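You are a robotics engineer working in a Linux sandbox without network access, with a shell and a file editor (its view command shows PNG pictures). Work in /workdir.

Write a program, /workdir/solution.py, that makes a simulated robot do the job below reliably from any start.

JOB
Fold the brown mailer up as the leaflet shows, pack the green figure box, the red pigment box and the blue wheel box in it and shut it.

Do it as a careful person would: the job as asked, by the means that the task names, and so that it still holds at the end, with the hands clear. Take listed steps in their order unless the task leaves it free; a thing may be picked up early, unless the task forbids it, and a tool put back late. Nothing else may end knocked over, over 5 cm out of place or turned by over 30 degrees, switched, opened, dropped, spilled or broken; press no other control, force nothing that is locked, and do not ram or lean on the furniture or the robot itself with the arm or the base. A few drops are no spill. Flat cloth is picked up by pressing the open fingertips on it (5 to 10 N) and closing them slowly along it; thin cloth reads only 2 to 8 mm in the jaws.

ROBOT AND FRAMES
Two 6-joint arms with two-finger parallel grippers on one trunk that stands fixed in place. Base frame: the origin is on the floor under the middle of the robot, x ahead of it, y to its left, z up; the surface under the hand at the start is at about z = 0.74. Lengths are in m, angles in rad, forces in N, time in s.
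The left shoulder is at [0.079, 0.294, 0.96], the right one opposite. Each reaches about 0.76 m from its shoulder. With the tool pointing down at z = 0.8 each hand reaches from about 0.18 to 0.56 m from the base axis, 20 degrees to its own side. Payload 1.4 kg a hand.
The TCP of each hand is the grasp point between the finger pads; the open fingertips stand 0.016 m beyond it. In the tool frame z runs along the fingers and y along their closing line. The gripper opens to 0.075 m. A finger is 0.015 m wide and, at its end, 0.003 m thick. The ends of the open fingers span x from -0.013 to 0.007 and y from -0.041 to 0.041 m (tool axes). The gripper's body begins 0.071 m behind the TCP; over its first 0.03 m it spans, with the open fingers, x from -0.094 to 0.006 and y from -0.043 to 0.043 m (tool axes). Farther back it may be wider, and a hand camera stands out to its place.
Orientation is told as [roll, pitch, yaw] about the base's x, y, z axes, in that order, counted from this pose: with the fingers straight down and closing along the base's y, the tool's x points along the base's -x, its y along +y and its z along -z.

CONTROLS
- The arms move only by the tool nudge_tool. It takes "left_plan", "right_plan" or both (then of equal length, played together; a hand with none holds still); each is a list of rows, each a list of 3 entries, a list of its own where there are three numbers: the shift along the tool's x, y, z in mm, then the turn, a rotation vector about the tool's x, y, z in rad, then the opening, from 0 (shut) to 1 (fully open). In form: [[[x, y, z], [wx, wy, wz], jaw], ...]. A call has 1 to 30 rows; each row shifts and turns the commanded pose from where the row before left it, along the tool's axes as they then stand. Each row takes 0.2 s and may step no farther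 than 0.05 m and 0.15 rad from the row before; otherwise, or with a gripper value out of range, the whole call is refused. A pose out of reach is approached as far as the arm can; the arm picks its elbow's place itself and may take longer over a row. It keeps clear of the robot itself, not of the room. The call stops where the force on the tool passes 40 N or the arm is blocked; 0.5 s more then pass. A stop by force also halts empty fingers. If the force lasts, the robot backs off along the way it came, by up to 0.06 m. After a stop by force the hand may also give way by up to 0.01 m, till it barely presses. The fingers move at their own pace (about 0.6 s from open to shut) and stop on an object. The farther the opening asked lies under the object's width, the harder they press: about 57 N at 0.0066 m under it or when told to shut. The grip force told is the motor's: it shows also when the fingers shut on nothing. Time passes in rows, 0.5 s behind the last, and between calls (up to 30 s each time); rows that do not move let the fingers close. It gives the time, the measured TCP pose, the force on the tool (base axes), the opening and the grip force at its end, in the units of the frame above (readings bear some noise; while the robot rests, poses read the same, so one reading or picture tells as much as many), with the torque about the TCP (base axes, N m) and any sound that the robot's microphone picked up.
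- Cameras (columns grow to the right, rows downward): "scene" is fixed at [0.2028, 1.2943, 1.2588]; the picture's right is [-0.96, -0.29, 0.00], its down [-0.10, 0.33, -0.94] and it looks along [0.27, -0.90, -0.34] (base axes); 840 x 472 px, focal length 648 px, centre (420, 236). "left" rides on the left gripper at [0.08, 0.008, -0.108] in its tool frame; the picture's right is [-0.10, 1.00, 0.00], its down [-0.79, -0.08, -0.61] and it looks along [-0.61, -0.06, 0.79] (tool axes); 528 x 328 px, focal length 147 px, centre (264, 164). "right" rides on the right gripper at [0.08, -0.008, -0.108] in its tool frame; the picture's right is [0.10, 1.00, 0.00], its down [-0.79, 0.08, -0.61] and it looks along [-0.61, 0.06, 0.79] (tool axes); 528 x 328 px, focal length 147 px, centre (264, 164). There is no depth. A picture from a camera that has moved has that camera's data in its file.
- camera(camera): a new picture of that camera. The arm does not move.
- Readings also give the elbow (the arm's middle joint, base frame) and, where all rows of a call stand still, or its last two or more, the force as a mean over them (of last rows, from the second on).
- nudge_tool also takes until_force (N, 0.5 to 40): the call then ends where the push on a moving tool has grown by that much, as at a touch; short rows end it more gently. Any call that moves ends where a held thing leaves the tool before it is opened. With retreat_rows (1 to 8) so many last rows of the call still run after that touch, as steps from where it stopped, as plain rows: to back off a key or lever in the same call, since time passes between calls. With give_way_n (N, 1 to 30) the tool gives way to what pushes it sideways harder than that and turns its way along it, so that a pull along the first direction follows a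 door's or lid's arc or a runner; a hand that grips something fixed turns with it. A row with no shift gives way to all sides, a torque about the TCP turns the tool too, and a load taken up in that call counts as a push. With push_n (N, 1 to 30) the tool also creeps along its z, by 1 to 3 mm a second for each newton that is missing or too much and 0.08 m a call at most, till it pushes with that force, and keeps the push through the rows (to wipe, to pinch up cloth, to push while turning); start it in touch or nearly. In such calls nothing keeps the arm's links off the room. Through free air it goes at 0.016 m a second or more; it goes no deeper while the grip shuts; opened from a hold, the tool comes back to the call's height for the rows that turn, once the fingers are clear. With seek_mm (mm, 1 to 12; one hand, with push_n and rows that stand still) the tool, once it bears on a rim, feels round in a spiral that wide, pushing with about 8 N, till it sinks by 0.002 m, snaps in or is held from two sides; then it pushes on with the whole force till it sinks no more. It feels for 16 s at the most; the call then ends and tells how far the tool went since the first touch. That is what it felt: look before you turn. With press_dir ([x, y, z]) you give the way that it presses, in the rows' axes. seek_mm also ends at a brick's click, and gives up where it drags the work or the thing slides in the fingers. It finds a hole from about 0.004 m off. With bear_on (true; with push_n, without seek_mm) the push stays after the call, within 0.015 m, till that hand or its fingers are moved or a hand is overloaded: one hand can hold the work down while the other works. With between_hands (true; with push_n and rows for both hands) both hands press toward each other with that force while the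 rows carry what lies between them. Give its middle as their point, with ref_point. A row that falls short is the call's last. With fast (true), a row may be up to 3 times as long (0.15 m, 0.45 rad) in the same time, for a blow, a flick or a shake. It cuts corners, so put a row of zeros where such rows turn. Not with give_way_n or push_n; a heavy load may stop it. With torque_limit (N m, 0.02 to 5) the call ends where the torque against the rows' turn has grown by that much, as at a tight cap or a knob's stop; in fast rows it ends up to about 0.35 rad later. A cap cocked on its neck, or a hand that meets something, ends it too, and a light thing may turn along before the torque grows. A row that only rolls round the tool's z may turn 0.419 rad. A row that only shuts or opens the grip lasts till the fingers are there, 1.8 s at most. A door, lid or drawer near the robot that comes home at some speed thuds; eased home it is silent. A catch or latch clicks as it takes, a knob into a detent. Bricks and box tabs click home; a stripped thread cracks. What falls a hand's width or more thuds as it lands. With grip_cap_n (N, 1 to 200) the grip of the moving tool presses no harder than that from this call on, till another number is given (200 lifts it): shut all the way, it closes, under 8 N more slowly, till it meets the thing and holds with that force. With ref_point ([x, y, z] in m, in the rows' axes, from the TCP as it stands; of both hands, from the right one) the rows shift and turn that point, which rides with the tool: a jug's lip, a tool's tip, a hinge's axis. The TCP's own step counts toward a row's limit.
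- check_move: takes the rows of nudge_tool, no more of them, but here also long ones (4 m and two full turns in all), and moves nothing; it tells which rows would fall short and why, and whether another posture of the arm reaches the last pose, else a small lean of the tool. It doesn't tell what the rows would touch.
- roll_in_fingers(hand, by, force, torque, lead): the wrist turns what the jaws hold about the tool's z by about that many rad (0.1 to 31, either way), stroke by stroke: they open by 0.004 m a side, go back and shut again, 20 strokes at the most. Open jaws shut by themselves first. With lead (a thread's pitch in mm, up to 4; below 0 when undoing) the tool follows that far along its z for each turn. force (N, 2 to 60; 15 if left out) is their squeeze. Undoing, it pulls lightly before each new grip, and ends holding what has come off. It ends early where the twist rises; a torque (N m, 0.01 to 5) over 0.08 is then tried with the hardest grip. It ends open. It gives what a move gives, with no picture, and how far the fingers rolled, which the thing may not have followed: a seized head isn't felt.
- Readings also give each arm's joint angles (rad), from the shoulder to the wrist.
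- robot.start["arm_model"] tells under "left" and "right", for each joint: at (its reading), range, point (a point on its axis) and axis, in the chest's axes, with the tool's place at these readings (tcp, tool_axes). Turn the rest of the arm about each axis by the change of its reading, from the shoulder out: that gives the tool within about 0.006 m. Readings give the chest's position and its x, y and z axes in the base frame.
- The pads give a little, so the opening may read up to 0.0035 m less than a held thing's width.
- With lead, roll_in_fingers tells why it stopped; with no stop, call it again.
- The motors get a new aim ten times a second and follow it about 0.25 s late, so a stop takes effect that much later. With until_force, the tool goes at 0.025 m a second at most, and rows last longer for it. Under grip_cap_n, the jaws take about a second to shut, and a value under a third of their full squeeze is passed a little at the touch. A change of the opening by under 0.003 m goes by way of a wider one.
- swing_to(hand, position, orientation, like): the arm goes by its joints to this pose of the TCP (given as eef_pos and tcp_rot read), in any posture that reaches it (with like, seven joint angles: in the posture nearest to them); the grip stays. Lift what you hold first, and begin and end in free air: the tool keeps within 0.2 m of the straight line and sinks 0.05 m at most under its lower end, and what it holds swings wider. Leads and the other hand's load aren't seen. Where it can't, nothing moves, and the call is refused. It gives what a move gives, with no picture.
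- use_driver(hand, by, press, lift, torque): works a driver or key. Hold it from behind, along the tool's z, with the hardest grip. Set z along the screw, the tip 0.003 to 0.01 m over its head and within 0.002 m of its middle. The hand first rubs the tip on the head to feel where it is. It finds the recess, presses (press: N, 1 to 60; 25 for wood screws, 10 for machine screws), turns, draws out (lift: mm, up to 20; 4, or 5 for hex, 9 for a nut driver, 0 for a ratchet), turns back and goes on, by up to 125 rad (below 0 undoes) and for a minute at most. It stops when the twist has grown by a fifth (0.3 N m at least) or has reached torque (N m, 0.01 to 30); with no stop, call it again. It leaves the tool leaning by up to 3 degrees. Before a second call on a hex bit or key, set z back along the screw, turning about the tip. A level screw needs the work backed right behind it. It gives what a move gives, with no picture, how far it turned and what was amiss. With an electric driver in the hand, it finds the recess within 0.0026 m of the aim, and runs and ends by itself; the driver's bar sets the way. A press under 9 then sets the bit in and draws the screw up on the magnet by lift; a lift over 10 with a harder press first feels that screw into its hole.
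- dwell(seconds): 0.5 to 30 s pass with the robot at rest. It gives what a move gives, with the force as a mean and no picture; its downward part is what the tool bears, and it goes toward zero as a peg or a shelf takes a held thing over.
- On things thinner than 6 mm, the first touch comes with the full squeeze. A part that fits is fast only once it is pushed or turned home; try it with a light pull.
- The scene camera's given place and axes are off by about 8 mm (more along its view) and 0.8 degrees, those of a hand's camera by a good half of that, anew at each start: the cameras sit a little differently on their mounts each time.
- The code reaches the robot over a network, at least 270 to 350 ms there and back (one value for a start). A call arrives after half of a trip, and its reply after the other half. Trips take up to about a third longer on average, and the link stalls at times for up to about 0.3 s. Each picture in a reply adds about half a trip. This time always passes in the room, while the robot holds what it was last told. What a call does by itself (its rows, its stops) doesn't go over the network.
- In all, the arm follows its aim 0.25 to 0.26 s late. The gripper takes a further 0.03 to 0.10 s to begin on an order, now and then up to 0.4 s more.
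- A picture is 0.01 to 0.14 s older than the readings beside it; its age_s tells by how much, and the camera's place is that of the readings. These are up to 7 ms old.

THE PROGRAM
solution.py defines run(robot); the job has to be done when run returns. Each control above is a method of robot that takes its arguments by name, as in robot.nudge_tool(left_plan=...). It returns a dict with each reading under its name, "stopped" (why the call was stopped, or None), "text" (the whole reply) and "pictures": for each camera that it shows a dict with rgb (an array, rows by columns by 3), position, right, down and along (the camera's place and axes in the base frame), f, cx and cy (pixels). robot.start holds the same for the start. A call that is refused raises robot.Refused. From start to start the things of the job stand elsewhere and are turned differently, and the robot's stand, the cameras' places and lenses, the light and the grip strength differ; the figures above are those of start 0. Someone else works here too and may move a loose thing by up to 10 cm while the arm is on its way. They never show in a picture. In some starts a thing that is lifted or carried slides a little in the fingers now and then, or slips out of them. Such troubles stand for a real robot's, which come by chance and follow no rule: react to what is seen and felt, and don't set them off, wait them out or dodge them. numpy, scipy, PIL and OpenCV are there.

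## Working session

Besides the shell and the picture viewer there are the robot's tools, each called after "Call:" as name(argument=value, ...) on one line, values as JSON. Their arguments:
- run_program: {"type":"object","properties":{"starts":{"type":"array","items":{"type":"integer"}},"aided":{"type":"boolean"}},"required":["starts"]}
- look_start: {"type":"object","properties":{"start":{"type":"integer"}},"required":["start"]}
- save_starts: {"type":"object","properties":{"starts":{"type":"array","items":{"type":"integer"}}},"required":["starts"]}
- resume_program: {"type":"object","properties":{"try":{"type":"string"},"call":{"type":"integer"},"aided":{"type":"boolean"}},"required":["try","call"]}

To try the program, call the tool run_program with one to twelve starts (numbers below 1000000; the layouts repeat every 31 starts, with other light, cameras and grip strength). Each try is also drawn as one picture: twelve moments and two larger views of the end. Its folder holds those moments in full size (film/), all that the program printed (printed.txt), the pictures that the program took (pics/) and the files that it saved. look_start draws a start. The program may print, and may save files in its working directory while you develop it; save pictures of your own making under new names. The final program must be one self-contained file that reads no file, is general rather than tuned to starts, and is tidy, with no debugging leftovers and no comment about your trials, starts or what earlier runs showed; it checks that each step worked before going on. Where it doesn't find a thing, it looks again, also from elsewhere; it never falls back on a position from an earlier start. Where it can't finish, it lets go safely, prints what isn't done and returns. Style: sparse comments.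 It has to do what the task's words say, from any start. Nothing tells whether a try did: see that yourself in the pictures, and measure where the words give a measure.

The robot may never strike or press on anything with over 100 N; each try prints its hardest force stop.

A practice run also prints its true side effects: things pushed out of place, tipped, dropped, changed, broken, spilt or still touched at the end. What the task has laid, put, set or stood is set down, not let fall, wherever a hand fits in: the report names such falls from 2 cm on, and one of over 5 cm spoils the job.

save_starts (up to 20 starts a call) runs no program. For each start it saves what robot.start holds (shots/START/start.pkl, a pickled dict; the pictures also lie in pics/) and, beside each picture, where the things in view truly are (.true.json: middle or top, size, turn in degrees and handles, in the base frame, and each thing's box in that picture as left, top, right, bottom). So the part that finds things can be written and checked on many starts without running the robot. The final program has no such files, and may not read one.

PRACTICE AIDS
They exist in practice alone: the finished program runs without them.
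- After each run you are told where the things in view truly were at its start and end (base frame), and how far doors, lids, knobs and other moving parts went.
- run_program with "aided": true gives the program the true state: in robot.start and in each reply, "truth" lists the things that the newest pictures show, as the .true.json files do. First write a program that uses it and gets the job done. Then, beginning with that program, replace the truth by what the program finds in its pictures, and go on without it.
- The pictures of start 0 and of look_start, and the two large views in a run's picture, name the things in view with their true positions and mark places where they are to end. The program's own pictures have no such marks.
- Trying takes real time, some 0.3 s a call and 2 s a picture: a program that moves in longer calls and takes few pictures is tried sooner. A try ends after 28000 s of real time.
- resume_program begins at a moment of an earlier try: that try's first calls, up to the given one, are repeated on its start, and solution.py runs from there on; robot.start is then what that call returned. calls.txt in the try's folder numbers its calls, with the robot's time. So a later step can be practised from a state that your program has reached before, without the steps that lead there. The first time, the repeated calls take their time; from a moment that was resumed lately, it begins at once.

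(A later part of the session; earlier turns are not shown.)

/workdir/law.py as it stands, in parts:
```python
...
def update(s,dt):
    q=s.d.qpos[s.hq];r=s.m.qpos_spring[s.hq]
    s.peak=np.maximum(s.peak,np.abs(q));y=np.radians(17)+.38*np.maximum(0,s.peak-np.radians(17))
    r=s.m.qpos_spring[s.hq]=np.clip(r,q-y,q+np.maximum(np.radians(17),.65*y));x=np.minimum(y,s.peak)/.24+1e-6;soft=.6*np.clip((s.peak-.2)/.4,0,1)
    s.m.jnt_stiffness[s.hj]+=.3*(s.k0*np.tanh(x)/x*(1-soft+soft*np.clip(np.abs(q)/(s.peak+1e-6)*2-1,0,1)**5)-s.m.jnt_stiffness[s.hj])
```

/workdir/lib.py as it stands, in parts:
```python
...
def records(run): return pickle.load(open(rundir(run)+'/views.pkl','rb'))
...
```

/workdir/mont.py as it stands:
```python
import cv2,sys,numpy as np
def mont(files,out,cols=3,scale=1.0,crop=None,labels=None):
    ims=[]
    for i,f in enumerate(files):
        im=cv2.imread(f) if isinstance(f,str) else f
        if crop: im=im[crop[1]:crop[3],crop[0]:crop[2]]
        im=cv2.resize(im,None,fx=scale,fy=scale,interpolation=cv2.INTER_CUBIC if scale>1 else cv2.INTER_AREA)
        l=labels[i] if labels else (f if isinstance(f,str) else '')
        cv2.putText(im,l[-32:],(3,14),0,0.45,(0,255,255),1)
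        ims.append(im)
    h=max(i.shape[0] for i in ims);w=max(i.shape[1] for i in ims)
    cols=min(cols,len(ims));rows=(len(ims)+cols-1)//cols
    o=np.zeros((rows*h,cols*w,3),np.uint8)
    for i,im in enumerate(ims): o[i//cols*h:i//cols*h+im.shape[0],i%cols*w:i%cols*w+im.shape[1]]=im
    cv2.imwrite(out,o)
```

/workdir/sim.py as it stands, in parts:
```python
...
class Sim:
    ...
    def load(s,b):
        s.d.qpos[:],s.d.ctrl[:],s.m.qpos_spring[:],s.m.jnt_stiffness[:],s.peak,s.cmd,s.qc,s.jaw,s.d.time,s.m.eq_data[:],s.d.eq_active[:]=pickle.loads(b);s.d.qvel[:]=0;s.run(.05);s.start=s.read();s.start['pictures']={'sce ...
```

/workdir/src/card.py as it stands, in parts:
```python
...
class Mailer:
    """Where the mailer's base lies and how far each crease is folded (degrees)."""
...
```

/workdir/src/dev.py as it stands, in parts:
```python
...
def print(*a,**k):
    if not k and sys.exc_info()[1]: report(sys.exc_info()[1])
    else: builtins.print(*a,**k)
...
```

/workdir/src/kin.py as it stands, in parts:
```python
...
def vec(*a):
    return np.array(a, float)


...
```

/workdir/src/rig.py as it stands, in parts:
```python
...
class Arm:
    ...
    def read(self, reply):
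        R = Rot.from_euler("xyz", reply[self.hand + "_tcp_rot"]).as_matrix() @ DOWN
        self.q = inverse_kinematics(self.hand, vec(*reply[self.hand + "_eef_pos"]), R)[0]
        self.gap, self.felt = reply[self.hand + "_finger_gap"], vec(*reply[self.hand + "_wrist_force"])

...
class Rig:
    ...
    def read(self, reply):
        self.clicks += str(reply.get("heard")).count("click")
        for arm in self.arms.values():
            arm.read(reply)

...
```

```bash
cd /workdir && for d in runs/138*; do echo $d $(grep -E '^## 9|^TROUBLE|FAILED|Error|crack|thud' $d/log.txt | cut -c1-130); done; awk '/^== 5/,/TROUBLE/' runs/138_start170/log.txt | grep -v 'out of reach' | cut -c1-170 | head -80
```

```text
runs/138_start157 ## 9 439,13,-89 fw:89 bw:91 l:91 tf:89
runs/138_start159 ## 9 430,9,-90 fw:90 bw:91 l:91 tf:88
runs/138_start164 ## 9 434,7,-89 fw:89 bw:91 l:91 tf:88
runs/138_start165 ## 9 419,-7,-92 fw:89 bw:91 l:91 tf:88
runs/138_start166 ## 9 428,-6,-92 fw:90 bw:90 l:92 tf:88
runs/138_start167 TROUBLE 406 the mailer would not slide into place ## 9 417,10,-87 fw:89 bw:91 l:91 tf:88
runs/138_start168 ## 9 424,5,-90 fw:90 bw:91 l:92 tf:88
runs/138_start169 ## 9 427,4,-91 fw:90 bw:90 l:92 tf:88
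runs/138_start170 TROUBLE 508 the right wall's tabs did not click home roll_side TROUBLE 629 the right wall's tabs did not click home roll_side TROUBLE 774 the right wall's tabs did not click home roll_side TROUBLE 899 the right wall's tabs did not click home roll_side ## FAILED
runs/138_start171 ## 9 413,1,-91 fw:89 bw:91 l:91 tf:89
== 5 373 t755.2
 est-true 0.1,8.9,0.9 s0.90
 est-true -1.1,8.8,0.9 s0.89
close_on L-64,-79,31 e1,8,-4 F0,0,-0 g2.2 fw:52 rbe:-12 M:447,57,-95,0
carry_to L-65,-61,36 e0,3,-8 F-1,-1,6 g2.2 fw:88
== fold_earrf 382 t775.5
 est-true -0.6,9.7,0.7 s0.91
fold_ear R84,-57,91 e-0,0,2 F-1,1,-1 rfe:91 M:444,57,-96,1
 est-true -0.1,8.9,0.8 s0.91
carry_to L-64,-81,32 e1,5,-5 F0,-2,7 g2.2 fw:57
release L-90,-110,70 e0,3,-7 F1,2,-1 g34 
== hold_back 393 t802.8
 est-true -1.1,9.7,1.1 s0.90
 est-true -0.7,8.5,1.3 s0.89
close_on R63,-85,39 e-2,2,4 F0,0,1 g2.3 fw:54
carry_to R62,-61,47 e-3,3,4 F0,-2,6 g2.3 fw:86
== fold_earlb 401 t818.7
 est-true -0.4,9.3,1.0 s0.94
fold_ear L-115,13,94 e-0,2,-8 F0,-0,0 bw:63 lbe:57
 est-true 0.4,10.8,1.3 s0.96
 est-true 0.5,11.3,1.3 s0.94
close_on L-103,65,20 e3,4,-7 F-1,-1,1 g2.2 lbe:60 M:445,59,-96,0
carry_to L-97,56,22 e1,6,-4 F0,1,-0 g2.2 bw:82 lbe:99
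carry_to L-96,56,22 e1,8,-3 F1,-5,14 g2.2 bw:87
release R92,-69,94 e-0,-0,2 F-1,-0,-0 g33 fw:81
== fold_earrb 418 t869.3
 est-true 0.2,9.3,1.3 s0.94
fold_ear R73,5,94 e0,2,1 F-1,1,-0 rbe:86
 est-true 0.5,9.2,1.3 s0.90
== raise_sider 427 t894.6
 est-true -0.2,8.9,1.4 s0.92
carry_to L-104,61,32 e1,14,7 F1,-1,8 g2.3 low:2 lbe:93 lwt:8 M:459,56,-91,10
raise_side R230,11,-39 e1,1,3 F1,-0,-1 g29 row:7 riw:4 rwt:4
raise_side L-92,61,19 e0,13,-3 F1,1,10 g2.2 row:23 riw:9 lwt:1 rwt:10 M:461,54,-91,0
raise_side R275,10,30 e-1,-0,2 F1,1,0 g4 lbe:95 riw:1 rwt:1
look_from_si R180,-10,131 e0,0,1 F-1,1,1 row:31
 est-true -3.3,10.2,0.5 s0.82
== hook_front 438 t917.7
 est-true 0.4,8.9,0.6 s0.93
close_on R98,-40,50 e-1,2,1 F0,-1,1 g2.2 
carry_to R97,-35,48 e-2,2,2 F1,-2,6 g2.2 fw:86
carry_to L-98,46,21 e-7,3,-4 F-6,-1,5 g2.2 bw:84 lbe:114 rfe:88 M:458,54,-88,0
carry_to L-96,47,21 e-5,5,-3 F-5,-1,19 g2.2 bw:86
release R100,-36,101 e1,-1,-0 F1,1,1 g34 bw:89 lbe:118
look_from_si R180,-10,132 e0,-0,2 F-0,1,-0 fw:92
 est-true 0.5,8.5,1.4 s0.90
hook_front L-92,55,22 e5,7,-2 F1,-2,14 g2.2 bw:86 lbe:99 M:443,57,-96,0
 est-true 1.0,7.4,1.0 s0.92
close_on R97,-40,51 e-2,2,1 F1,-0,2 g2.2 fw:80
carry_to R97,-34,49 e-3,3,2 F-1,0,6 g2.2 fw:88
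carry_to L-98,50,21 e-0,2,-4 F-5,-4,5 g2.2 lbe:115
carry_to L-95,51,21 e2,4,-3 F-4,-3,21 g2.2 
release R100,-35,102 e1,-0,0 F-1,1,-1 g34 bw:89 lbe:119 M:442,57,-94,0
look_from_si R179,-11,132 e-1,-1,2 F-1,0,-1 fw:92
 est-true -0.3,8.2,0.6 s0.91
== roll_sider 463 t972.0
 est-true -0.2,8.1,0.6 s0.89
roll_side R84,52,78 e-10,30,48 F4,-1,9 g32 low:0 row:90 riw:27 rwt:66 rbe:90 M:445,57,-93,0
seat_tabs R84,52,79 e-10,30,44 F2,2,5 g32 
 TXT stopped in row 9 (right hand): the arm was blocked; the commanded pose is now the measured one
seat_tabs R84,64,85 e0,0,0 F0,-0,1 g31 riw:18 rwt:61 M:449,58,-92,0
roll_side L-96,56,21 e-1,5,-3 F-0,3,6 g2.2 
seat_tabs R81,53,80 e-13,31,45 F1,2,9 g31 riw:23 rwt:65
seat_tabs R82,55,78 e-12,33,49 F5,-6,24 g31 
seat_tabs R81,54,81 e-13,32,48 F2,1,7 g31 
seat_tabs R91,53,83 e-8,31,44 F2,0,6 riw:12 rwt:58
 TXT stopped in row 9 (right hand): the force on the tool passed its limit at 40 N (the readings are from after the stop); the commanded pose is now the measured one
seat_tabs R104,59,83 e0,0,0 F0,1,1 row:85 rwt:38 M:452,59,-90,1
roll_side L-98,55,21 e-2,4,-3 F-0,3,7 g2.2 M:450,59,-90,0
seat_tabs R110,54,77 e16,32,42 F7,-2,13 g31 lbe:117 row:90 rfe:90
seat_tabs R109,54,74 e15,32,44 F10,-10,28 g31 
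seat_tabs R111,56,76 e17,34,43 F6,-2,10 g31 
seat_tabs R103,47,64 e4,25,31 F4,-0,7 rwt:41
seat_tabs R110,47,58 e11,25,25 F5,-0,24 rwt:46
seat_tabs R110,47,58 e11,25,25 F6,-2,23 
seat_tabs R119,46,57 e19,24,23 F9,-2,25 g13 rbe:92
seat_tabs R128,43,53 e34,21,18 F7,2,4 g30 rfe:94 M:451,61,-89,0
seat_tabs R125,44,51 e31,22,21 F13,-8,28 g30 rfe:96 rbe:97
seat_tabs R127,44,53 e34,22,20 F9,-1,7 g30 
seat_tabs R110,36,54 e11,14,13 F2,2,2 rfe:91 rwt:42 rbe:90 M:449,62,-90,0
```

```bash
cd /workdir && awk '1;/^== 5/{exit}' runs/138_start170/log.txt | grep -v 'out of reach' | grep -E '^(==|##|start)|M:' | grep -vE '^drag' | cut -c1-150 | head -30; echo; grep -E '^drag' runs/138_start170/log.txt | grep -E ',[67][0-9] e' | cut -c1-150; echo; grep -E '^drag' runs/138_start167/log.txt | grep -E ',[67][0-9] e' | cut -c1-150
```

```text
start M:331,85,-91,0 GRE:295,-243,748,88,0 RED:463,-302,748,167,0 BLU:529,-156,748,33,0
## 0 331,85,-91
== 1 32 t60.0
## 1 331,85,-91
== 2 65 t133.6
## 2 375,62,-125
== 3 328 t620.4
raise_wing R181,206,24 e2,-1,1 F-1,0,-0 rlw:9 M:375,61,-124,0
hold_down L44,-34,8 e-1,4,3 F-1,-9,23 M:377,60,-124,0
fold_back_wa R127,14,101 e4,9,8 F16,4,21 g2.2 bw:148 rbe:-28 l:-59 rlw:-10 M:382,58,-123,0
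lift_off L43,-34,59 e-2,4,-6 F-0,0,-0 bw:78 l:-32 M:373,65,-124,1
## 3 373,65,-124 bw:78 l:-32 rbe:-19 rlw:13
== 4 357 t703.9
carry_to R88,202,58 e1,-2,3 F1,-3,1 g2.2 bw:58 rbe:-9 M:439,87,-129,23
close_on L-56,-99,-4 e-1,5,-5 F-0,-1,-0 g2.2 fw:2 bw:55 M:438,87,-129,20
carry_to L16,-71,-13 e-5,11,10 F1,-1,2 g2.2 fw:48 M:452,51,-97,5
carry_to L-54,-74,35 e1,7,-4 F1,1,3 g2.2 fw:62 bw:57 lbe:-11 M:445,58,-95,1
## 4 445,58,-95 fw:55 bw:57 lbe:-11 rbe:-9
== 5 373 t755.2

drag L-75,151,73 e-1,-1,-1 F-1,-1,-0 R162,115,74 e2,0,0 F0,1,0 g0.9 
drag L-73,-26,73 e0,-1,-1 F0,0,0 R116,179,73 e1,1,-1 F0,-0,-0 g0.9 
drag L-75,-43,73 e0,1,-1 F-1,1,-1 R91,180,73 e1,-0,-1 F-0,0,-0 g0.9 
drag L-73,-45,73 e2,0,-1 F-0,-0,-1 R89,181,73 e1,1,-1 F-0,1,-1 g0.9 
drag L-73,-45,72 e1,1,-2 F-0,0,-1 R87,182,74 e1,1,0 F0,0,-1 g0.9 
drag L-73,-46,72 e1,1,-2 F-0,-0,-1 R85,182,72 e1,1,-2 F-0,-0,-0 g0.9 
drag L-73,-46,71 e0,2,-3 F-0,-0,-1 R85,183,73 e1,2,-1 F0,1,-1 g0.9 
drag L-73,-46,70 e0,2,-4 F1,1,1 R85,183,73 e1,1,-1 F0,-1,-0 g0.9 
drag L-73,-46,70 e1,2,-4 F0,0,-0 R84,182,74 e1,0,-0 F1,-1,-1 g0.9 
drag L-74,-47,69 e-1,1,-5 F-0,-0,-2 R85,182,74 e2,0,-0 F0,1,-1 g0.9 
drag L-73,-46,69 e0,1,-5 F1,-1,0 R83,182,74 e0,-1,-0 F-1,1,-1 g0.9 
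drag L-72,-46,68 e1,3,-6 F-0,-0,-1 R83,181,73 e1,-1,-1 F1,-1,-1 g0.9 
drag L-72,-45,68 e0,3,-6 F-0,0,-0 R83,181,74 e1,-1,-0 F1,0,0 g0.9 

drag L6,34,72 e0,2,-2 F-1,-0,-1 R-263,-2,75 e-1,1,1 F-1,1,-1 
drag L56,30,73 e-1,2,-1 F-0,-1,-0 R-214,-44,75 e-2,-0,1 F-0,-0,-1 
drag L89,147,72 e-1,2,-2 F-0,-0,-0 R-148,-95,74 e-0,-3,0 F-0,-1,-0 
drag L47,212,73 e-2,2,-1 F-0,1,0 R-90,-128,75 e-1,-1,1 F1,-0,-0 
drag L17,185,72 e-1,-0,-2 F1,-0,-0 R-52,-85,75 e0,-2,1 F0,0,-1 
drag L18,191,72 e-3,2,-2 F-1,-0,-1 R-51,-82,75 e-0,-2,1 F0,0,-0 
drag L20,191,73 e-2,1,-1 F-2,0,-1 R-49,-81,74 e-1,-3,-0 F-0,0,-2 
drag L21,194,72 e-2,1,-2 F-0,0,-1 R-46,-79,75 e1,-4,1 F-0,-0,-0 
drag L-10,161,73 e-1,-0,-1 F0,-0,-1 R19,-108,74 e-1,-0,0 F-1,-0,-1 
drag L-133,144,73 e0,-2,-1 F-0,0,-1 R66,-53,74 e2,-1,-0 F1,0,-1 
drag L-123,175,72 e1,-2,-2 F-0,-2,-0 R124,12,71 e1,-1,-3 F-0,0,-2 M:352,71,-96,0
drag L-141,67,72 e1,-1,-2 F1,1,-0 R126,109,72 e1,-1,-2 F0,1,-0 
drag L-89,-18,74 e1,-1,0 F0,0,0 R113,172,72 e-0,-1,-2 F0,-0,-1 
drag L-86,-29,74 e1,-1,0 F0,1,-1 R102,175,72 e1,-2,-2 F1,0,-1 
drag L-84,-37,74 e1,-1,0 F-1,1,-0 R94,177,71 e1,-2,-3 F-0,0,-0 
drag L-80,-43,73 e0,-1,-1 F0,-0,-1 R87,180,71 e1,-1,-3 F1,0,-1 
drag L-76,-49,72 e0,-1,-2 F0,-1,-0 R83,180,72 e1,-1,-2 F-0,-0,0 
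drag L-75,-48,73 e1,-1,-1 F0,-0,-0 R84,182,72 e2,0,-2 F1,0,-0 
drag L-73,-48,72 e2,-0,-2 F1,-0,-0 R83,181,73 e1,-0,-1 F-0,0,0 
drag L-74,-49,71 e1,-1,-3 F-1,-0,-1 R82,181,73 e1,-1,-1 F-1,0,-1 
drag L-74,-48,71 e0,-1,-3 F-0,1,-1 R82,182,73 e1,-1,-1 F-2,1,0 M:377,72,-123,0
drag L-74,-49,70 e0,-1,-4 F-0,0,-1 R82,183,74 e1,0,0 F0,0,-0 
```

```bash
cd /workdir && cat src/track.py && cat x
```

```text
ARM_SPREAD = np.repeat([0.012, 0.03, 0.004, 0.007], 3)
CAMERA_SLOTS = {"left": slice(0, 12), "right": slice(12, 24), "scene": slice(24, 30)}
MAILER_SLOTS, CREASE_SLOTS = slice(30, 36), slice(36, 36 + len(PANELS))
VIEW_SLACK = np.repeat([0.001, 0.003], 3)


def moved_by(crease):
    return [crease] + [name for child, panel in PANELS.items() if panel[0] == crease for name in moved_by(child)]


MOVED = np.array([[name in moved_by(crease) and crease != "base" for crease in PANELS] for name in PANELS])


class Cell(Rig):
    """The arms, the cameras' errors and the mailer, estimated together from the card's edges in the pictures."""

    def __init__(self, robot):
        super().__init__(robot)
        self.mailer, self.errors, self.support = None, np.zeros(30), 0.0
        self.locked, self.holds, self.packed, self.picked_at = set(), {}, [], None
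        self.covariance = np.diag(np.r_[ARM_SPREAD, ARM_SPREAD, [0.01] * 3, [0.015] * 3, [1] * 6] ** 2)

    def picture(self, name):
        view = View(name, self.robot.camera(camera=name)["pictures"][name])
        if name in HANDS:
            arm = self.arms[name]
            view.mount(arm.q, arm.skew(arm.q) - arm.offsets)
        view.correct(self.errors[CAMERA_SLOTS[name]])
        for hand, arm in self.arms.items():
            view.hide_arm(hand, arm.pose)
        view.balance()
        return view

    def expect(self, mailer, mm=5, degrees=3, tilt=0.01):
        """Takes this as the mailer's state, give or take so much."""
        self.mailer = mailer
        self.covariance[MAILER_SLOTS], self.covariance[:, MAILER_SLOTS] = 0, 0
        spread = np.r_[vec(mm, mm, tilt * 2) / 1000, np.radians([tilt, tilt, degrees])]
        self.covariance[MAILER_SLOTS, MAILER_SLOTS] = np.diag(spread ** 2)

    def fit(self, views, reaches, give=0.01, learn=False):
        """Refines the mailer's pose and its creases (by about give degrees), and with learn the cameras' errors too."""
        start = self.mailer
        spread = np.r_[np.radians([0.01 if name in self.locked else give for name in PANELS]), np.tile(VIEW_SLACK, len(views))]
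        prior = block_diag(np.linalg.inv(self.covariance), np.diag(spread ** -2))
        slack = [slice(CREASE_SLOTS.stop + 6 * i, CREASE_SLOTS.stop + 6 * i + 6) for i in range(len(views))]
        x, frames = np.zeros(len(prior)), start.frames()
        for view in views:
            view.correct(self.errors[CAMERA_SLOTS[view.name]])
        for reach in reaches:
            matches = [match_edges(view, frames, reach) for view in views]
            for _ in range(3):
                normal, slope, good = prior.copy(), prior @ x, []
                pivots = carry(frames, np.arange(len(PANELS)), CREASE_POINT)
                hinges = np.einsum("nij,nj->ni", frames[1], CREASE_AXIS)
                for view, own, (panels, flat, pixels, out, weight) in zip(views, slack, matches):
                    points = carry(frames, panels, flat)
                    miss, pull = ((view.project(points) - pixels) * out).sum(1), view.gradient(points, out)
                    J = np.zeros((len(points), len(x)))
                    J[:, own] = -np.hstack([pull, np.cross(points - view.p, pull)])
                    J[:, CAMERA_SLOTS[view.name]] = J[:, own] @ view.sensitivity
                    J[:, MAILER_SLOTS] = np.hstack([pull, np.cross(points - self.mailer.origin, pull)])
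                    J[:, CREASE_SLOTS] = (np.cross(points, pull) @ hinges.T + pull @ np.cross(pivots, hinges).T) * MOVED[panels]
                    good += list((weight > 0) & (np.abs(miss) < 1.5))
                    weight = weight / (1 + (4 * miss / reach) ** 2) * (3 / reach) ** 2
                    normal += J.T @ (J * weight[:, None])
                    slope += J.T @ (weight * miss)
                x = x - np.linalg.solve(normal, slope)
                angles = {name: start.angles[name] + np.degrees(d) for name, d in zip(PANELS, x[CREASE_SLOTS])}
                self.mailer = Mailer(start.origin + x[30:33], turn(x[33:36]) @ start.axes, angles)
                frames = self.mailer.frames()
                for view, own in zip(views, slack):
                    view.correct((self.errors + x[:30])[CAMERA_SLOTS[view.name]], x[own])
        self.support = sum(good) / (len(good) + 10)
        if learn and self.support > 0.6:
            self.errors, self.covariance = self.errors + x[:30], np.linalg.inv(normal)[:36, :36]
            for hand, arm in self.arms.items():
                arm.recalibrate(self.errors[CAMERA_SLOTS[hand]][:6])
        elif learn:
            self.mailer = start
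        return self.support

    def scan(self, views, crease, low, high):
        expected = self.mailer.angles[crease]
        options = [self.mailer.folded({crease: angle}) for angle in np.arange(low, high + 1, 3)]
        self.mailer = max(options, key=lambda mailer: agreement(views, mailer) - 0.01 * abs(mailer.angles[crease] - expected))

    def search(self, views, creases):
        """Finds the mailer again by its outline, after it has been moved or has sprung open."""
        best = self.mailer
        for scale in (4, 4, 2, 2, 1, 1):
            for way in vec((0.004, 0, 0), (0, 0.004, 0), (0, 0, 1.5)) * scale:
                best = max((Mailer.at(*(best.place + way * k), best.angles) for k in range(-5, 6)), key=partial(coverage, views))
            for crease, span in creases.items():
                angles = np.clip(best.angles[crease] + 2 * scale * vec(0, -1, 1, -2, 2, -4, 4), *span)
                best = max((best.folded({crease: angle}) for angle in angles), key=partial(coverage, views))
        return best

    def observe(self, cameras, creases=(), mm=5, degrees=3, tilt=0.01, options=()):
        """Measures the mailer anew, from the best of the options; creases gives the ranges of those that may have moved far."""
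        views, expected = [self.picture(name) for name in cameras], self.mailer

        def refine(guess, spread):
            self.expect(guess, spread, degrees, tilt)
            self.fit(views, (20, 12, 8, 5) if spread > 8 else (8, 5), give=3)
            for crease in list(creases) * min(len(creases), 2):
                self.scan(views, crease, *creases[crease])
            support = self.fit(views, (5, 3, 3), give=5)
            return agreement(views, self.mailer), support, self.mailer

        fits = [refine(option, mm) for option in options or [expected]]
        if max(support for _, support, _ in fits) < 0.7:
            self.mailer = expected
            fits.append(refine(self.search(views, dict(creases)), 5))
        _, self.support, self.mailer = max(fits, key=lambda fit: fit[0])
        if self.support < 0.45:
            self.mailer = expected
            raise Trouble("the mailer does not look as expected")
        return self.mailer
#!/usr/bin/env python
"""./x 'body of main(c)' [-r RUN:mark] [-s fn,fn] [-d dry args...]"""
import sys,os,glob,pickle,base64
a=sys.argv[1:];dry=a[a.index('-d')+1:] if '-d' in a else None;a=a[:a.index('-d')] if dry is not None else a;R=None
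if '-r' in a:
    run,m=a[a.index('-r')+1].split(':');d=glob.glob(f'runs/{run}*')[0];m,*at=m.split('@');n,st=pickle.load(open(d+'/marks.pkl','rb'))[m]
    if at:
        n=int(at[0]);s=pickle.loads(st);s['aims']=[x[2] for x in pickle.load(open(d+'/calls.pkl','rb')) if x[0]<=n][-1];st=pickle.dumps(s)
    R=(n,base64.b64encode(st));print('resume',d[5:],n)
S=[s[:12] for s in a[a.index('-s')+1].split(',')] if '-s' in a else []
src=''.join(open(f'src/{f}.py').read() for f in open('parts').read().split()+['dev'])
open('solution.py','w').write(src+f'RESUME={R}\nSPLIT={S}\ndef main(c):\n    '+a[0].replace('\n','\n    ')+'\n')
if dry is not None: os.execvp('python',['python','dry.py']+dry)
```

```bash
cd /workdir && awk '/^== 2/,/^== 3/' runs/138_start170/log.txt | grep -c TXT; awk '/^== 2/,/^== 3/' runs/138_start170/log.txt | tail -n 14 | cut -c1-150; cat > t1.py <<'E'
exec(open('lib.py').read())
for run in ('138_start170','138_start167'):
  print(run)
  for r in records(run):
    if r['fn'].startswith('locate_blan') and r['v']['name']=='scene' and r['M'] or r['fn'].startswith('check_place') and r['n']<450:
        m=r['T']['brown mailer'];M=Mailer(*r['M']);print(r['n'],vec(*m['centre'][:2])*1000,m['yaw'],'prev est',M.place*(1e3,1e3,1),round(M.origin[2]*1e3,1),r['errors'][24:27]*1e3)
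E
python t1.py; for d in runs/13[78]_*; do echo -n "$(grep -E '^drag' $d/log.txt | grep -cE ',[67][0-9] e') "; done; sed -n 300,302p runs/138_start170/calls.txt | cut -c1-300
```

```text
0
drag L-70,-51,4 e2,-2,0 F2,-4,12 R78,185,5 e-5,3,1 F-4,3,6 g0.5 
drag L-71,-50,4 e4,-4,-0 F2,-6,13 R82,182,5 e-5,3,1 F-4,3,6 g0.7 
drag L-72,-46,68 e1,3,-6 F-0,-0,-1 R83,181,73 e1,-1,-1 F1,-1,-1 g0.9 
drag L-69,-48,4 e1,4,0 F0,-3,16 R71,187,3 e1,-1,-1 F1,-1,8 g0.9 
drag L-71,-50,4 e-0,1,-0 F2,-5,14 R71,187,4 e-1,-0,0 F-4,2,9 g0.7 
drag L-70,-50,4 e1,1,-0 F1,-4,12 R72,188,5 e-2,2,1 F-4,1,7 g0.7 
drag L-71,-50,4 e0,0,0 F2,-6,13 R73,187,4 e-3,2,0 F-4,2,6 g0.7 
drag L-71,-50,4 e1,-0,0 F2,-5,13 R74,187,5 e-4,3,1 F-4,1,7 g0.5 
drag L-71,-50,4 e1,-0,0 F2,-6,13 R76,186,4 e-4,2,0 F-4,3,6 g0.5 
drag L-70,-50,4 e3,-1,0 F1,-5,14 R78,185,5 e-4,2,1 F-4,3,6 g0.5 
drag L-71,-50,4 e4,-2,-0 F3,-5,12 R82,183,5 e-4,3,1 F-3,2,6 g0.5 
drag L-72,-45,68 e0,3,-6 F-0,0,-0 R83,181,74 e1,-1,-0 F1,0,0 g0.9 
## 2 375,62,-125
== 3 328 t620.4
138_start170
68 [331.  85.] -91.0 prev est [335.6  89.2 -90.5] 740.0 [-9.9 -0.3  4.4]
85 [367.  73.] -115.0 prev est [334.   88.8 -90.5] 740.0 [-10.6  -0.5   4.8]
103 [374.  64.] -122.0 prev est [ 371.1   77.9 -114.5] 740.0 [-10.9  -0.8   4.4]
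121 [374.  63.] -122.0 prev est [ 377.4   68.6 -120.7] 740.0 [-11.   -0.7   3.5]
139 [375.  63.] -123.0 prev est [ 378.    68.2 -121.5] 740.0 [-11.   -0.7   3. ]
157 [375.  63.] -123.0 prev est [ 378.1   68.  -122.1] 740.0 [-11.   -0.7   2.8]
175 [375.  62.] -124.0 prev est [ 378.7   67.7 -122.5] 740.0 [-11.1  -0.7   2.4]
192 [375.  62.] -124.0 prev est [ 378.8   67.6 -122.7] 740.0 [-11.2  -0.7   2.1]
208 [375.  62.] -124.0 prev est [ 379.1   67.8 -123. ] 740.0 [-11.3  -0.7   1.9]
224 [375.  62.] -124.0 prev est [ 378.9   67.7 -123.1] 740.0 [-11.3  -0.7   1.7]
240 [375.  62.] -124.0 prev est [ 379.1   67.5 -123.1] 740.0 [-11.4  -0.7   1.5]
256 [375.  62.] -124.0 prev est [ 378.9   68.1 -123.2] 740.0 [-11.4  -0.7   1.5]
272 [375.  62.] -124.0 prev est [ 379.1   67.8 -123.3] 740.0 [-11.4  -0.7   1.4]
288 [375.  62.] -125.0 prev est [ 379.2   67.9 -123.5] 740.0 [-11.4  -0.7   1.4]
138_start167
68 [484. 221.] 61.0 prev est [485.6 215.3  60.2] 740.0 [ 24.2 -13.   -4.4]
84 [487. 156.] 46.0 prev est [485.7 215.6  60.3] 740.0 [ 24.8 -13.4  -5.7]
101 [476.  81.] 23.0 prev est [488.6 149.5  45.8] 740.0 [ 25.2 -13.5  -5.6]
118 [466.  58.] 11.0 prev est [476.   74.8  22.6] 740.0 [ 25.4 -13.3  -4.6]
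136 [451.  42.] -5.0 prev est [466.2  51.4  10.4] 740.0 [ 25.7 -13.4  -4.4]
152 [442.  39.] -11.0 prev est [450.6  35.8  -5.5] 740.0 [ 26.3 -13.5  -4.5]
168 [433.  37.] -17.0 prev est [442.   32.5 -11.6] 740.0 [ 26.7 -13.6  -4.8]
185 [425.  37.] -23.0 prev est [433.1  31.3 -17.8] 740.0 [ 27.3 -13.7  -5. ]
202 [415.  38.] -30.0 prev est [425.3  30.9 -24. ] 740.0 [ 27.6 -13.7  -5.2]
220 [376.  54.] -60.0 prev est [415.5  32.4 -31.2] 740.0 [ 28.  -13.6  -5.1]
236 [376.  82.] -80.0 prev est [377.   48.3 -61.4] 740.0 [ 28.  -13.3  -4.6]
254 [352.  71.] -96.0 prev est [377.4  76.8 -81.3] 740.0 [ 28.1 -13.3  -4.6]
270 [362.  70.] -110.0 prev est [353.7  65.9 -97.1] 740.0 [ 27.9 -13.3  -4.6]
286 [367.  69.] -114.0 prev est [ 363.2   65.1 -110.4] 740.0 [ 28.  -13.3  -4.7]
302 [370.  68.] -117.0 prev est [ 367.9   64.1 -114.7] 740.0 [ 28.  -13.3  -4.7]
319 [374.  69.] -120.0 prev est [ 370.7   63.6 -117.7] 740.0 [ 28.1 -13.3  -4.7]
337 [377.  70.] -122.0 prev est [ 374.3   64.5 -120.5] 740.0 [ 28.2 -13.3  -4.6]
355 [377.  71.] -122.0 prev est [ 377.8   65.  -122.6] 740.0 [ 28.2 -13.3  -4.6]
373 [377.  71.] -122.0 prev est [ 377.5   65.9 -122.7] 740.0 [ 28.3 -13.3  -4.6]
391 [377.  71.] -122.0 prev est [ 378.    66.6 -122.9] 740.0 [ 28.3 -13.4  -4.6]
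413 [377.  71.] -122.0 prev est [ 378.    66.4 -123.1] 740.0 [ 28.4 -13.4  -4.6]
431 [377.  72.] -123.0 prev est [ 377.7   66.8 -123.2] 740.0 [ 28.4 -13.4  -4.5]
449 [377.  72.] -123.0 prev est [ 377.8   66.9 -123.3] 740.0 [ 28.5 -13.4  -4.5]
3 4 3 3 6 0 4 3 4 3 3 6 3 3 2 3 2 22 3 3 13 3 300 556.4 s camera
301 560.1 s nudge_tool
302 560.4 s camera
```

```bash
cd /workdir && ./x 'spy.quiet=1
_say=spy.say;spy.say=lambda *a:None
for push in (4,7,11,14):
  for d in ((0,0,12),(0,0,-12)):
    for a in c.arms.values(): a.anchored=False
    rest(c);c.observe(["scene","left","right"],mm=20,degrees=8)
    p0=c.mailer.place
    drag(c,drag_paths(c,p0+d),push)
    rest(c);c.observe(["scene","left","right"],mm=20,degrees=8)
    _say(push,d,fm((c.mailer.place-p0)*(1e3,1e3,1),1))' -r 138_start170:3
```

```text
resume 138_start170 328
```

Call:
resume_program(try="138_start170", call=328, aided=true)

```text
start 170: the program ran to its end; ended at 898 s after 180 calls; force stops 0; side effects: mailer lid is still touched; picture: runs/139_start170/film.png
truly, at the start (base frame, m): brown mailer middle [0.331, 0.085, 0.741], turned -91.0 degrees; green figure box middle [0.295, -0.243, 0.748], turned 88.0 degrees; brown mailer inside top [0.335, 0.085, 0.743], turned -91.0 degrees; red pigment box middle [0.463, -0.302, 0.748], turned 167.0 degrees; blue wheel box middle [0.529, -0.156, 0.748], turned 33.0 degrees; brown mailer front wall middle [0.233, 0.088, 0.741], turned to 0.0 degrees (shut 90.0, open 0.0); brown mailer back wall middle [0.429, 0.083, 0.741], turned to -0.0 degrees (shut 90.0, open 0.0); brown mailer left outer wall middle [0.334, 0.225, 0.741], turned to 0.0 degrees (shut 90.0, open 0.0); brown mailer left front ear middle [0.237, 0.215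, 0.741], turned to -0.0 degrees (shut 90.0, open 0.0); brown mailer left back ear middle [0.431, 0.211, 0.741], turned to 0.0 degrees (shut 90.0, open 0.0); brown mailer right outer wall middle [0.328, -0.055, 0.741], turned to 0.0 degrees (shut 90.0, open 0.0); brown mailer right inner wall middle [0.326, -0.134, 0.741], turned to 0.0 degrees (shut 90.0, open 0.0); brown mailer left wall top middle [0.335, 0.265, 0.741], turned to 0.0 degrees (shut 90.0, open 0.0); brown mailer right front ear middle [0.231, -0.04, 0.741], turned to -0.0 degrees (shut 90.0, open 0.0); brown mailer right wall top middle [0.327, -0.094, 0.741], turned to 0.0 degrees (shut 90.0, open 0.0); brown mailer right back ear middle [0.425, -0.045, 0.741], turned to 0.0 degrees (shut 90.0, open 0.0)
truly, at the end (base frame, m): brown mailer middle [0.373, 0.062, 0.742], turned -126.0 degrees; green figure box middle [0.313, -0.332, 0.748], turned -2.0 degrees; brown mailer inside top [0.376, 0.06, 0.743], turned -126.0 degrees; red pigment box middle [0.434, -0.333, 0.748], turned 179.0 degrees; blue wheel box middle [0.564, -0.334, 0.748], turned -7.0 degrees; brown mailer right lid wing middle [0.461, -0.148, 0.742], turned to 0.4 degrees (shut 90.0, open 0.0); brown mailer left front ear middle [0.368, 0.222, 0.742], turned to 0.3 degrees (shut 90.0, open 0.0); brown mailer lid middle [0.531, -0.051, 0.741], turned to 0.0 degrees (shut 90.0, open 0.0); brown mailer front wall middle [0.293, 0.119, 0.742], turned to 0.1 degrees (shut 90.0, open 0.0); brown mailer left outer wall middle [0.454, 0.176, 0.742], turned to 0.0 degrees (shut 90.0, open 0.0); brown mailer right back ear middle [0.377, -0.098, 0.742], turned to 0.4 degrees (shut 90.0, open 0.0); brown mailer back wall middle [0.453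, 0.005, 0.742], turned to -0.0 degrees (shut 90.0, open 0.0); brown mailer left wall top middle [0.477, 0.208, 0.742], turned to 0.0 degrees (shut 90.0, open 0.0); brown mailer tuck flap middle [0.606, -0.105, 0.742], turned to 0.3 degrees (shut 90.0, open 0.0); brown mailer left inner wall middle [0.5, 0.24, 0.742], turned to -0.1 degrees (shut 90.0, open 0.0); brown mailer left back ear middle [0.526, 0.11, 0.742], turned to 0.2 degrees (shut 90.0, open 0.0)
truly, parts that move: brown mailer front wall turns from 90 (shut) to 0 (open) degrees: 0 at the start, 0 to 0.2 on the way, 0.1 at the end; brown mailer back wall turns from 90 (shut) to 0 (open) degrees: -0 at the start, -0.1 to -0 on the way, -0 at the end; brown mailer left outer wall turns from 90 (shut) to 0 (open) degrees: 0 at the start, 0 to 0.2 on the way, 0 at the end; brown mailer left front ear turns from 90 (shut) to 0 (open) degrees: -0 at the start, -0 to 0.3 on the way, 0.3 at the end; brown mailer left back ear turns from 90 (shut) to 0 (open) degrees: 0 at the start, 0 to 0.2 on the way, 0.2 at the end; brown mailer right outer wall turns from 90 (shut) to 0 (open) degrees: 0 at the start, 0 to 0.3 on the way, 0.3 at the end; brown mailer right inner wall turns from 90 (shut) to 0 (open) degrees: 0 at the start, -0.1 to 0 on the way, -0.1 at the end; brown mailer left wall top turns from 90 (shut) to 0 (open) degrees: 0 at the start, 0 to 1 on the way, 0 at the end
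```

```bash
cd /workdir && cat runs/139*/log.txt | cut -c1-200 | tail -12
```

```text
start M:375,62,-125,0 GRE:313,-332,748,-2,0 RED:434,-333,748,179,0 BLU:564,-334,748,-7,0
4 (0, 0, 12) -0.9,0.7,1.9
4 (0, 0, -12) 1.0,-1.1,-3.3
7 (0, 0, 12) -1.1,0.7,1.8
7 (0, 0, -12) 2.2,-3.0,-4.5
11 (0, 0, 12) -3.0,3.4,3.9
11 (0, 0, -12) 2.3,-3.3,-5.3
14 (0, 0, 12) -3.9,3.6,5.0
```

```bash
cd /workdir && ./x 'spy.quiet=1
_say=spy.say;spy.say=lambda *a:None
def drag2(cell,paths,push,ff,fix,stride):
    press=vec(0,0,-push)
    for hand in HANDS: cell.travel(hand, paths[hand][0].raised(30), cell.mailer)
    cell.move({hand: [path[0], path[0].but(force=press)] for hand, path in paths.items()}, step=10)
    cell.move({hand: [path[i].but(force=press + ff * push * unit(path[i].tip - path[i - 1].tip + 1e-9)) for i in range(stride,7,stride)] for hand, path in paths.items()}, step=10)
    i=6
    _say("  ",*[fm((a.pose.tip-a.aim.tip)*1e3)+" F"+fm(a.felt) for a in cell.arms.values()],*[round(np.linalg.norm(p[0].tip-p[6].tip)*1e3) for p in paths.values()])
    for _ in range(fix):
        lags = {hand: np.clip(paths[hand][i].tip - arm.pose.tip, -0.012, 0.012) * (1, 1, 0) for hand, arm in cell.arms.items()}
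        if max(map(np.linalg.norm, lags.values())) > 0.004 and not strained(cell):
            cell.move({hand: arm.aim.but(tip=arm.aim.tip + lags[hand]) for hand, arm in cell.arms.items()}, step=5)
    cell.move({hand: [cell.arms[hand].pose.but(force=press, jaw=0.0), *(within_reach(hand, path[i].raised(mm)) for mm in (10, 70))] for hand, path in paths.items()}, step=15)
try:
 for opt in ((7,.6,0,6),(7,.6,3,6),(7,1.,0,6),(10,1.,0,6),(10,.8,2,6)):
  for d in ((0,0,12),(0,0,-12)):
    for a in c.arms.values(): a.anchored=False
    rest(c);c.observe(["scene","left","right"],mm=20,degrees=8)
    p0=c.mailer.place
    drag2(c,drag_paths(c,p0+d),*opt)
    rest(c);c.observe(["scene","left","right"],mm=20,degrees=8)
    _say(opt,d,fm((c.mailer.place-p0)*(1e3,1e3,1),1))
finally: spy.say=_say' -r 138_start170:3
```

```text
resume 138_start170 328
```

Call:
resume_program(try="138_start170", call=328, aided=true)

```text
start 170: the program ran to its end; ended at 925 s after 177 calls; force stops 0; side effects: none; picture: runs/140_start170/film.png
truly, at the start (base frame, m): brown mailer middle [0.331, 0.085, 0.741], turned -91.0 degrees; green figure box middle [0.295, -0.243, 0.748], turned 88.0 degrees; brown mailer inside top [0.335, 0.085, 0.743], turned -91.0 degrees; red pigment box middle [0.463, -0.302, 0.748], turned 167.0 degrees; blue wheel box middle [0.529, -0.156, 0.748], turned 33.0 degrees; brown mailer front wall middle [0.233, 0.088, 0.741], turned to 0.0 degrees (shut 90.0, open 0.0); brown mailer back wall middle [0.429, 0.083, 0.741], turned to -0.0 degrees (shut 90.0, open 0.0); brown mailer left outer wall middle [0.334, 0.225, 0.741], turned to 0.0 degrees (shut 90.0, open 0.0); brown mailer left front ear middle [0.237, 0.215, 0.741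], turned to -0.0 degrees (shut 90.0, open 0.0); brown mailer left back ear middle [0.431, 0.211, 0.741], turned to 0.0 degrees (shut 90.0, open 0.0); brown mailer right outer wall middle [0.328, -0.055, 0.741], turned to 0.0 degrees (shut 90.0, open 0.0); brown mailer right inner wall middle [0.326, -0.134, 0.741], turned to 0.0 degrees (shut 90.0, open 0.0); brown mailer left wall top middle [0.335, 0.265, 0.741], turned to 0.0 degrees (shut 90.0, open 0.0); brown mailer right front ear middle [0.231, -0.04, 0.741], turned to -0.0 degrees (shut 90.0, open 0.0); brown mailer right wall top middle [0.327, -0.094, 0.741], turned to 0.0 degrees (shut 90.0, open 0.0); brown mailer right back ear middle [0.425, -0.045, 0.741], turned to 0.0 degrees (shut 90.0, open 0.0)
truly, at the end (base frame, m): brown mailer middle [0.34, 0.05, 0.742], turned -122.0 degrees; green figure box middle [0.313, -0.332, 0.748], turned -2.0 degrees; brown mailer inside top [0.343, 0.048, 0.743], turned -122.0 degrees; red pigment box middle [0.434, -0.333, 0.748], turned 179.0 degrees; blue wheel box middle [0.564, -0.334, 0.748], turned -7.0 degrees; brown mailer left front ear middle [0.326, 0.209, 0.742], turned to 0.2 degrees (shut 90.0, open 0.0); brown mailer left inner wall middle [0.457, 0.235, 0.742], turned to 0.1 degrees (shut 90.0, open 0.0); brown mailer right lid wing middle [0.441, -0.155, 0.742], turned to 0.3 degrees (shut 90.0, open 0.0); brown mailer left wall top middle [0.436, 0.202, 0.742], turned to 0.4 degrees (shut 90.0, open 0.0); brown mailer right back ear middle [0.354, -0.11, 0.742], turned to 0.3 degrees (shut 90.0, open 0.0); brown mailer left outer wall middle [0.414, 0.168, 0.742], turned to 0.0 degrees (shut 90.0, open 0.0); brown mailer right inner wall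 middle [0.223, -0.136, 0.742], turned to -0.0 degrees (shut 90.0, open 0.0); brown mailer right wall top middle [0.244, -0.102, 0.742], turned to 0.0 degrees (shut 90.0, open 0.0); brown mailer right outer wall middle [0.265, -0.069, 0.742], turned to 0.0 degrees (shut 90.0, open 0.0); brown mailer front wall middle [0.257, 0.102, 0.742], turned to 0.2 degrees (shut 90.0, open 0.0); brown mailer left back ear middle [0.49, 0.106, 0.742], turned to 0.3 degrees (shut 90.0, open 0.0)
truly, parts that move: brown mailer front wall turns from 90 (shut) to 0 (open) degrees: 0 at the start, 0 to 0.2 on the way, 0.2 at the end; brown mailer back wall turns from 90 (shut) to 0 (open) degrees: -0 at the start, -0.2 to -0 on the way, -0 at the end; brown mailer left outer wall turns from 90 (shut) to 0 (open) degrees: 0 at the start, 0 to 0.1 on the way, 0 at the end; brown mailer left front ear turns from 90 (shut) to 0 (open) degrees: -0 at the start, -0 to 0.2 on the way, 0.2 at the end; brown mailer left back ear turns from 90 (shut) to 0 (open) degrees: 0 at the start, 0 to 0.3 on the way, 0.3 at the end; brown mailer right outer wall turns from 90 (shut) to 0 (open) degrees: 0 at the start, 0 to 0.1 on the way, 0 at the end; brown mailer right inner wall turns from 90 (shut) to 0 (open) degrees: 0 at the start, 0 to 0 on the way, -0 at the end; brown mailer left wall top turns from 90 (shut) to 0 (open) degrees: 0 at the start, 0 to 0.5 on the way, 0.4 at the end
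```

```bash
cd /workdir && cat runs/140*/log.txt | cut -c1-200 | tail -24
```

```text
start M:375,62,-125,0 GRE:313,-332,748,-2,0 RED:434,-333,748,179,0 BLU:564,-334,748,-7,0
   5,0,2 F4,1,7 -16,-8,-0 F-5,-4,8 18 42
(7, 0.6, 0, 6) (0, 0, 12) -1.9,1.1,3.5
   -12,1,0 F-4,1,7 7,3,2 F5,1,6 18 42
(7, 0.6, 0, 6) (0, 0, -12) 0.7,-1.4,-3.5
   6,1,2 F5,0,6 -17,-9,-0 F-5,-3,8 18 42
(7, 0.6, 3, 6) (0, 0, 12) -2.0,1.3,4.1
   -10,1,0 F-4,1,8 8,4,2 F4,1,6 18 42
(7, 0.6, 3, 6) (0, 0, -12) 1.2,-1.7,-4.4
   -2,-2,2 F6,1,9 5,12,-0 F-4,-2,3 18 42
(7, 1.0, 0, 6) (0, 0, 12) -6.7,0.3,5.1
   33,-3,2 F-0,0,0 -0,-1,2 F5,2,9 18 42
(7, 1.0, 0, 6) (0, 0, -12) -4.9,-3.9,-5.1
   -8,-3,1 F8,3,12 10,19,-0 F-5,-4,7 18 42
(10, 1.0, 0, 6) (0, 0, 12) -7.6,1.2,7.4
   46,-4,6 F-1,0,0 -4,-5,2 F7,2,12 18 42
(10, 1.0, 0, 6) (0, 0, -12) -6.2,-7.7,-5.5
   -3,0,1 F6,-1,11 -2,4,1 F-5,-3,11 30 33
(10, 0.8, 2, 6) (0, 0, 12) -1.2,2.4,7.7
   20,-8,2 F-1,1,1 3,3,2 F7,3,12 30 33
(10, 0.8, 2, 6) (0, 0, -12) -6.0,-4.0,-6.7
== end 505 t923.6
```

```bash
cd /workdir && cat > t4.py <<'E'
import glob,re,pickle
for d in sorted(glob.glob('runs/127_*')+glob.glob('runs/13[78]_*')):
    L=open(d+'/log.txt').read().split('\n');st={};out=None;hooks=0;seats=0;ph=0
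    for l in L:
        if l.startswith('== hook_front'): ph=1
        if ph==1 and l.startswith('close_on'): hooks+=1
        if ph==1 and l.startswith('carry_to L'): le=l.split()[2:4]
        if ph==1 and l.startswith('carry_to R'): pass
        if l.startswith('== roll_sider'): ph=2;out=dict(st)
        if ph==2 and l.startswith('roll_side R') and 'e' not in out: out['e']=l.split()[2]
        if ph==2 and l.startswith('seat_tabs'): seats+=1
        if l.startswith(('== 6','TROUBLE')) and ph==2: break
        st.update({k:int(v) for k,v in re.findall(r' (fw|bw|lbe):(-?\d+)',l)})
    if out:
        m=pickle.load(open(d+'/marks.pkl','rb'));s=pickle.loads(m['roll_sider'][1]);T=s['T']
        print(d[5:],'hooks',hooks,'true fw %.1f bw %.1f'%(T['front wall']['now'],T['back wall']['now']),'est %.1f %.1f'%(s['M'][2]['front wall'],s['M'][2]['back wall']),*le,'roll',out.get('e'),'seats',round(seats/7,1))
E
python t4.py
```

```text
127_start132 hooks 1 true fw 87.3 bw 90.5 est 89.3 90.1 e-3,3,3 F0,-3,12 roll e-3,-6,1 seats 2.0
127_start133 hooks 1 true fw 91.0 bw 90.2 est 93.1 90.5 e-4,2,-0 F-2,-2,16 roll e-2,-5,2 seats 3.0
127_start134 hooks 2 true fw 89.1 bw 90.2 est 91.4 90.8 e-1,0,-2 F-2,-3,15 roll e-4,-5,-0 seats 1.0
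127_start135 hooks 1 true fw 89.2 bw 91.5 est 91.7 91.1 e-1,2,1 F-3,-3,14 roll e-2,-3,4 seats 1.0
127_start136 hooks 1 true fw 85.5 bw 91.0 est 87.3 90.4 e-3,-2,-1 F1,-3,11 roll e-1,-7,-0 seats 2.0
127_start137 hooks 1 true fw 89.0 bw 91.0 est 91.1 90.8 e-4,3,3 F-1,-2,14 roll e-5,-1,4 seats 1.0
127_start138 hooks 1 true fw 88.2 bw 90.1 est 90.2 90.4 e-2,4,2 F0,-2,11 roll e-4,-3,1 seats 2.0
127_start139 hooks 1 true fw 89.5 bw 92.2 est 91.6 91.9 e-2,2,-0 F-0,-2,12 roll e-5,-1,4 seats 3.0
127_start140 hooks 1 true fw 88.2 bw 90.6 est 90.4 90.7 e-2,3,2 F0,-2,12 roll e-2,-5,-0 seats 2.0
127_start141 hooks 1 true fw 89.5 bw 91.3 est 91.6 90.9 e-2,4,1 F-1,-1,14 roll e-5,-3,3 seats 3.0
137_start152 hooks 1 true fw 89.2 bw 90.3 est 91.1 91.0 e-5,1,0 F0,-2,13 roll e-4,-7,-0 seats 2.0
137_start153 hooks 1 true fw 89.5 bw 89.5 est 91.5 89.0 e-3,3,1 F-4,-2,14 roll e-5,-8,1 seats 2.0
137_start154 hooks 1 true fw 89.6 bw 91.4 est 91.6 91.6 e-6,2,1 F-1,-4,15 roll e-5,-2,3 seats 3.0
137_start155 hooks 1 true fw 87.3 bw 91.3 est 89.0 91.9 e-2,5,4 F-2,-2,15 roll e-4,-4,3 seats 1.0
137_start156 hooks 1 true fw 87.1 bw 90.7 est 89.8 90.0 e1,1,1 F-2,-3,13 roll e-3,-8,-0 seats 1.0
137_start158 hooks 1 true fw 88.3 bw 91.2 est 90.5 90.2 e-0,3,-1 F-1,-1,13 roll e-4,0,5 seats 1.0
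137_start159 hooks 1 true fw 88.6 bw 89.5 est 90.3 89.9 e-4,2,-0 F0,-2,14 roll e-4,-4,0 seats 2.0
137_start160 hooks 1 true fw 87.2 bw 91.4 est 89.6 90.8 e-3,1,-0 F0,-2,14 roll e-3,-3,2 seats 3.9
137_start161 hooks 1 true fw 88.7 bw 91.2 est 90.4 90.9 e-3,2,2 F-1,-1,12 roll e-5,-3,4 seats 2.0
137_start162 hooks 1 true fw 88.1 bw 90.6 est 89.9 90.5 e-3,1,-0 F0,-1,11 roll e-3,-7,-0 seats 2.0
137_start163 hooks 1 true fw 88.5 bw 90.8 est 90.5 90.2 e-2,5,1 F1,-1,13 roll e-3,-6,1 seats 2.0
138_start157 hooks 1 true fw 88.0 bw 90.5 est 90.3 90.2 e-1,1,-0 F-0,-2,12 roll e-4,-5,-1 seats 3.0
138_start159 hooks 1 true fw 88.2 bw 90.4 est 89.7 90.9 e-4,5,2 F-1,-2,13 roll e-4,-6,1 seats 2.0
138_start164 hooks 1 true fw 90.5 bw 88.7 est 92.5 90.1 e-2,0,-1 F-2,-1,13 roll e-3,-3,2 seats 2.0
138_start165 hooks 1 true fw 90.2 bw 89.8 est 92.4 90.2 e0,4,2 F-1,-1,14 roll e-5,-7,1 seats 3.0
138_start166 hooks 1 true fw 88.7 bw 90.8 est 91.1 90.0 e-2,2,1 F-2,-3,14 roll e-1,-5,2 seats 1.0
138_start167 hooks 1 true fw 88.9 bw 90.7 est 91.0 90.8 e-1,3,-2 F-1,-1,13 roll e-4,-6,1 seats 1.0
138_start168 hooks 1 true fw 87.6 bw 91.0 est 89.7 90.8 e-2,3,2 F-1,-2,12 roll e-5,-1,2 seats 2.0
138_start169 hooks 1 true fw 88.4 bw 90.5 est 90.3 90.8 e-2,2,2 F-0,-4,13 roll e-3,-4,1 seats 2.0
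138_start170 hooks 2 true fw 92.2 bw 89.4 est 94.4 90.5 e2,4,-3 F-4,-3,21 roll e-10,30,48 seats 5.0
138_start171 hooks 1 true fw 87.7 bw 91.0 est 90.0 90.8 e-1,2,1 F0,-2,13 roll e-3,-4,3 seats 3.0
```

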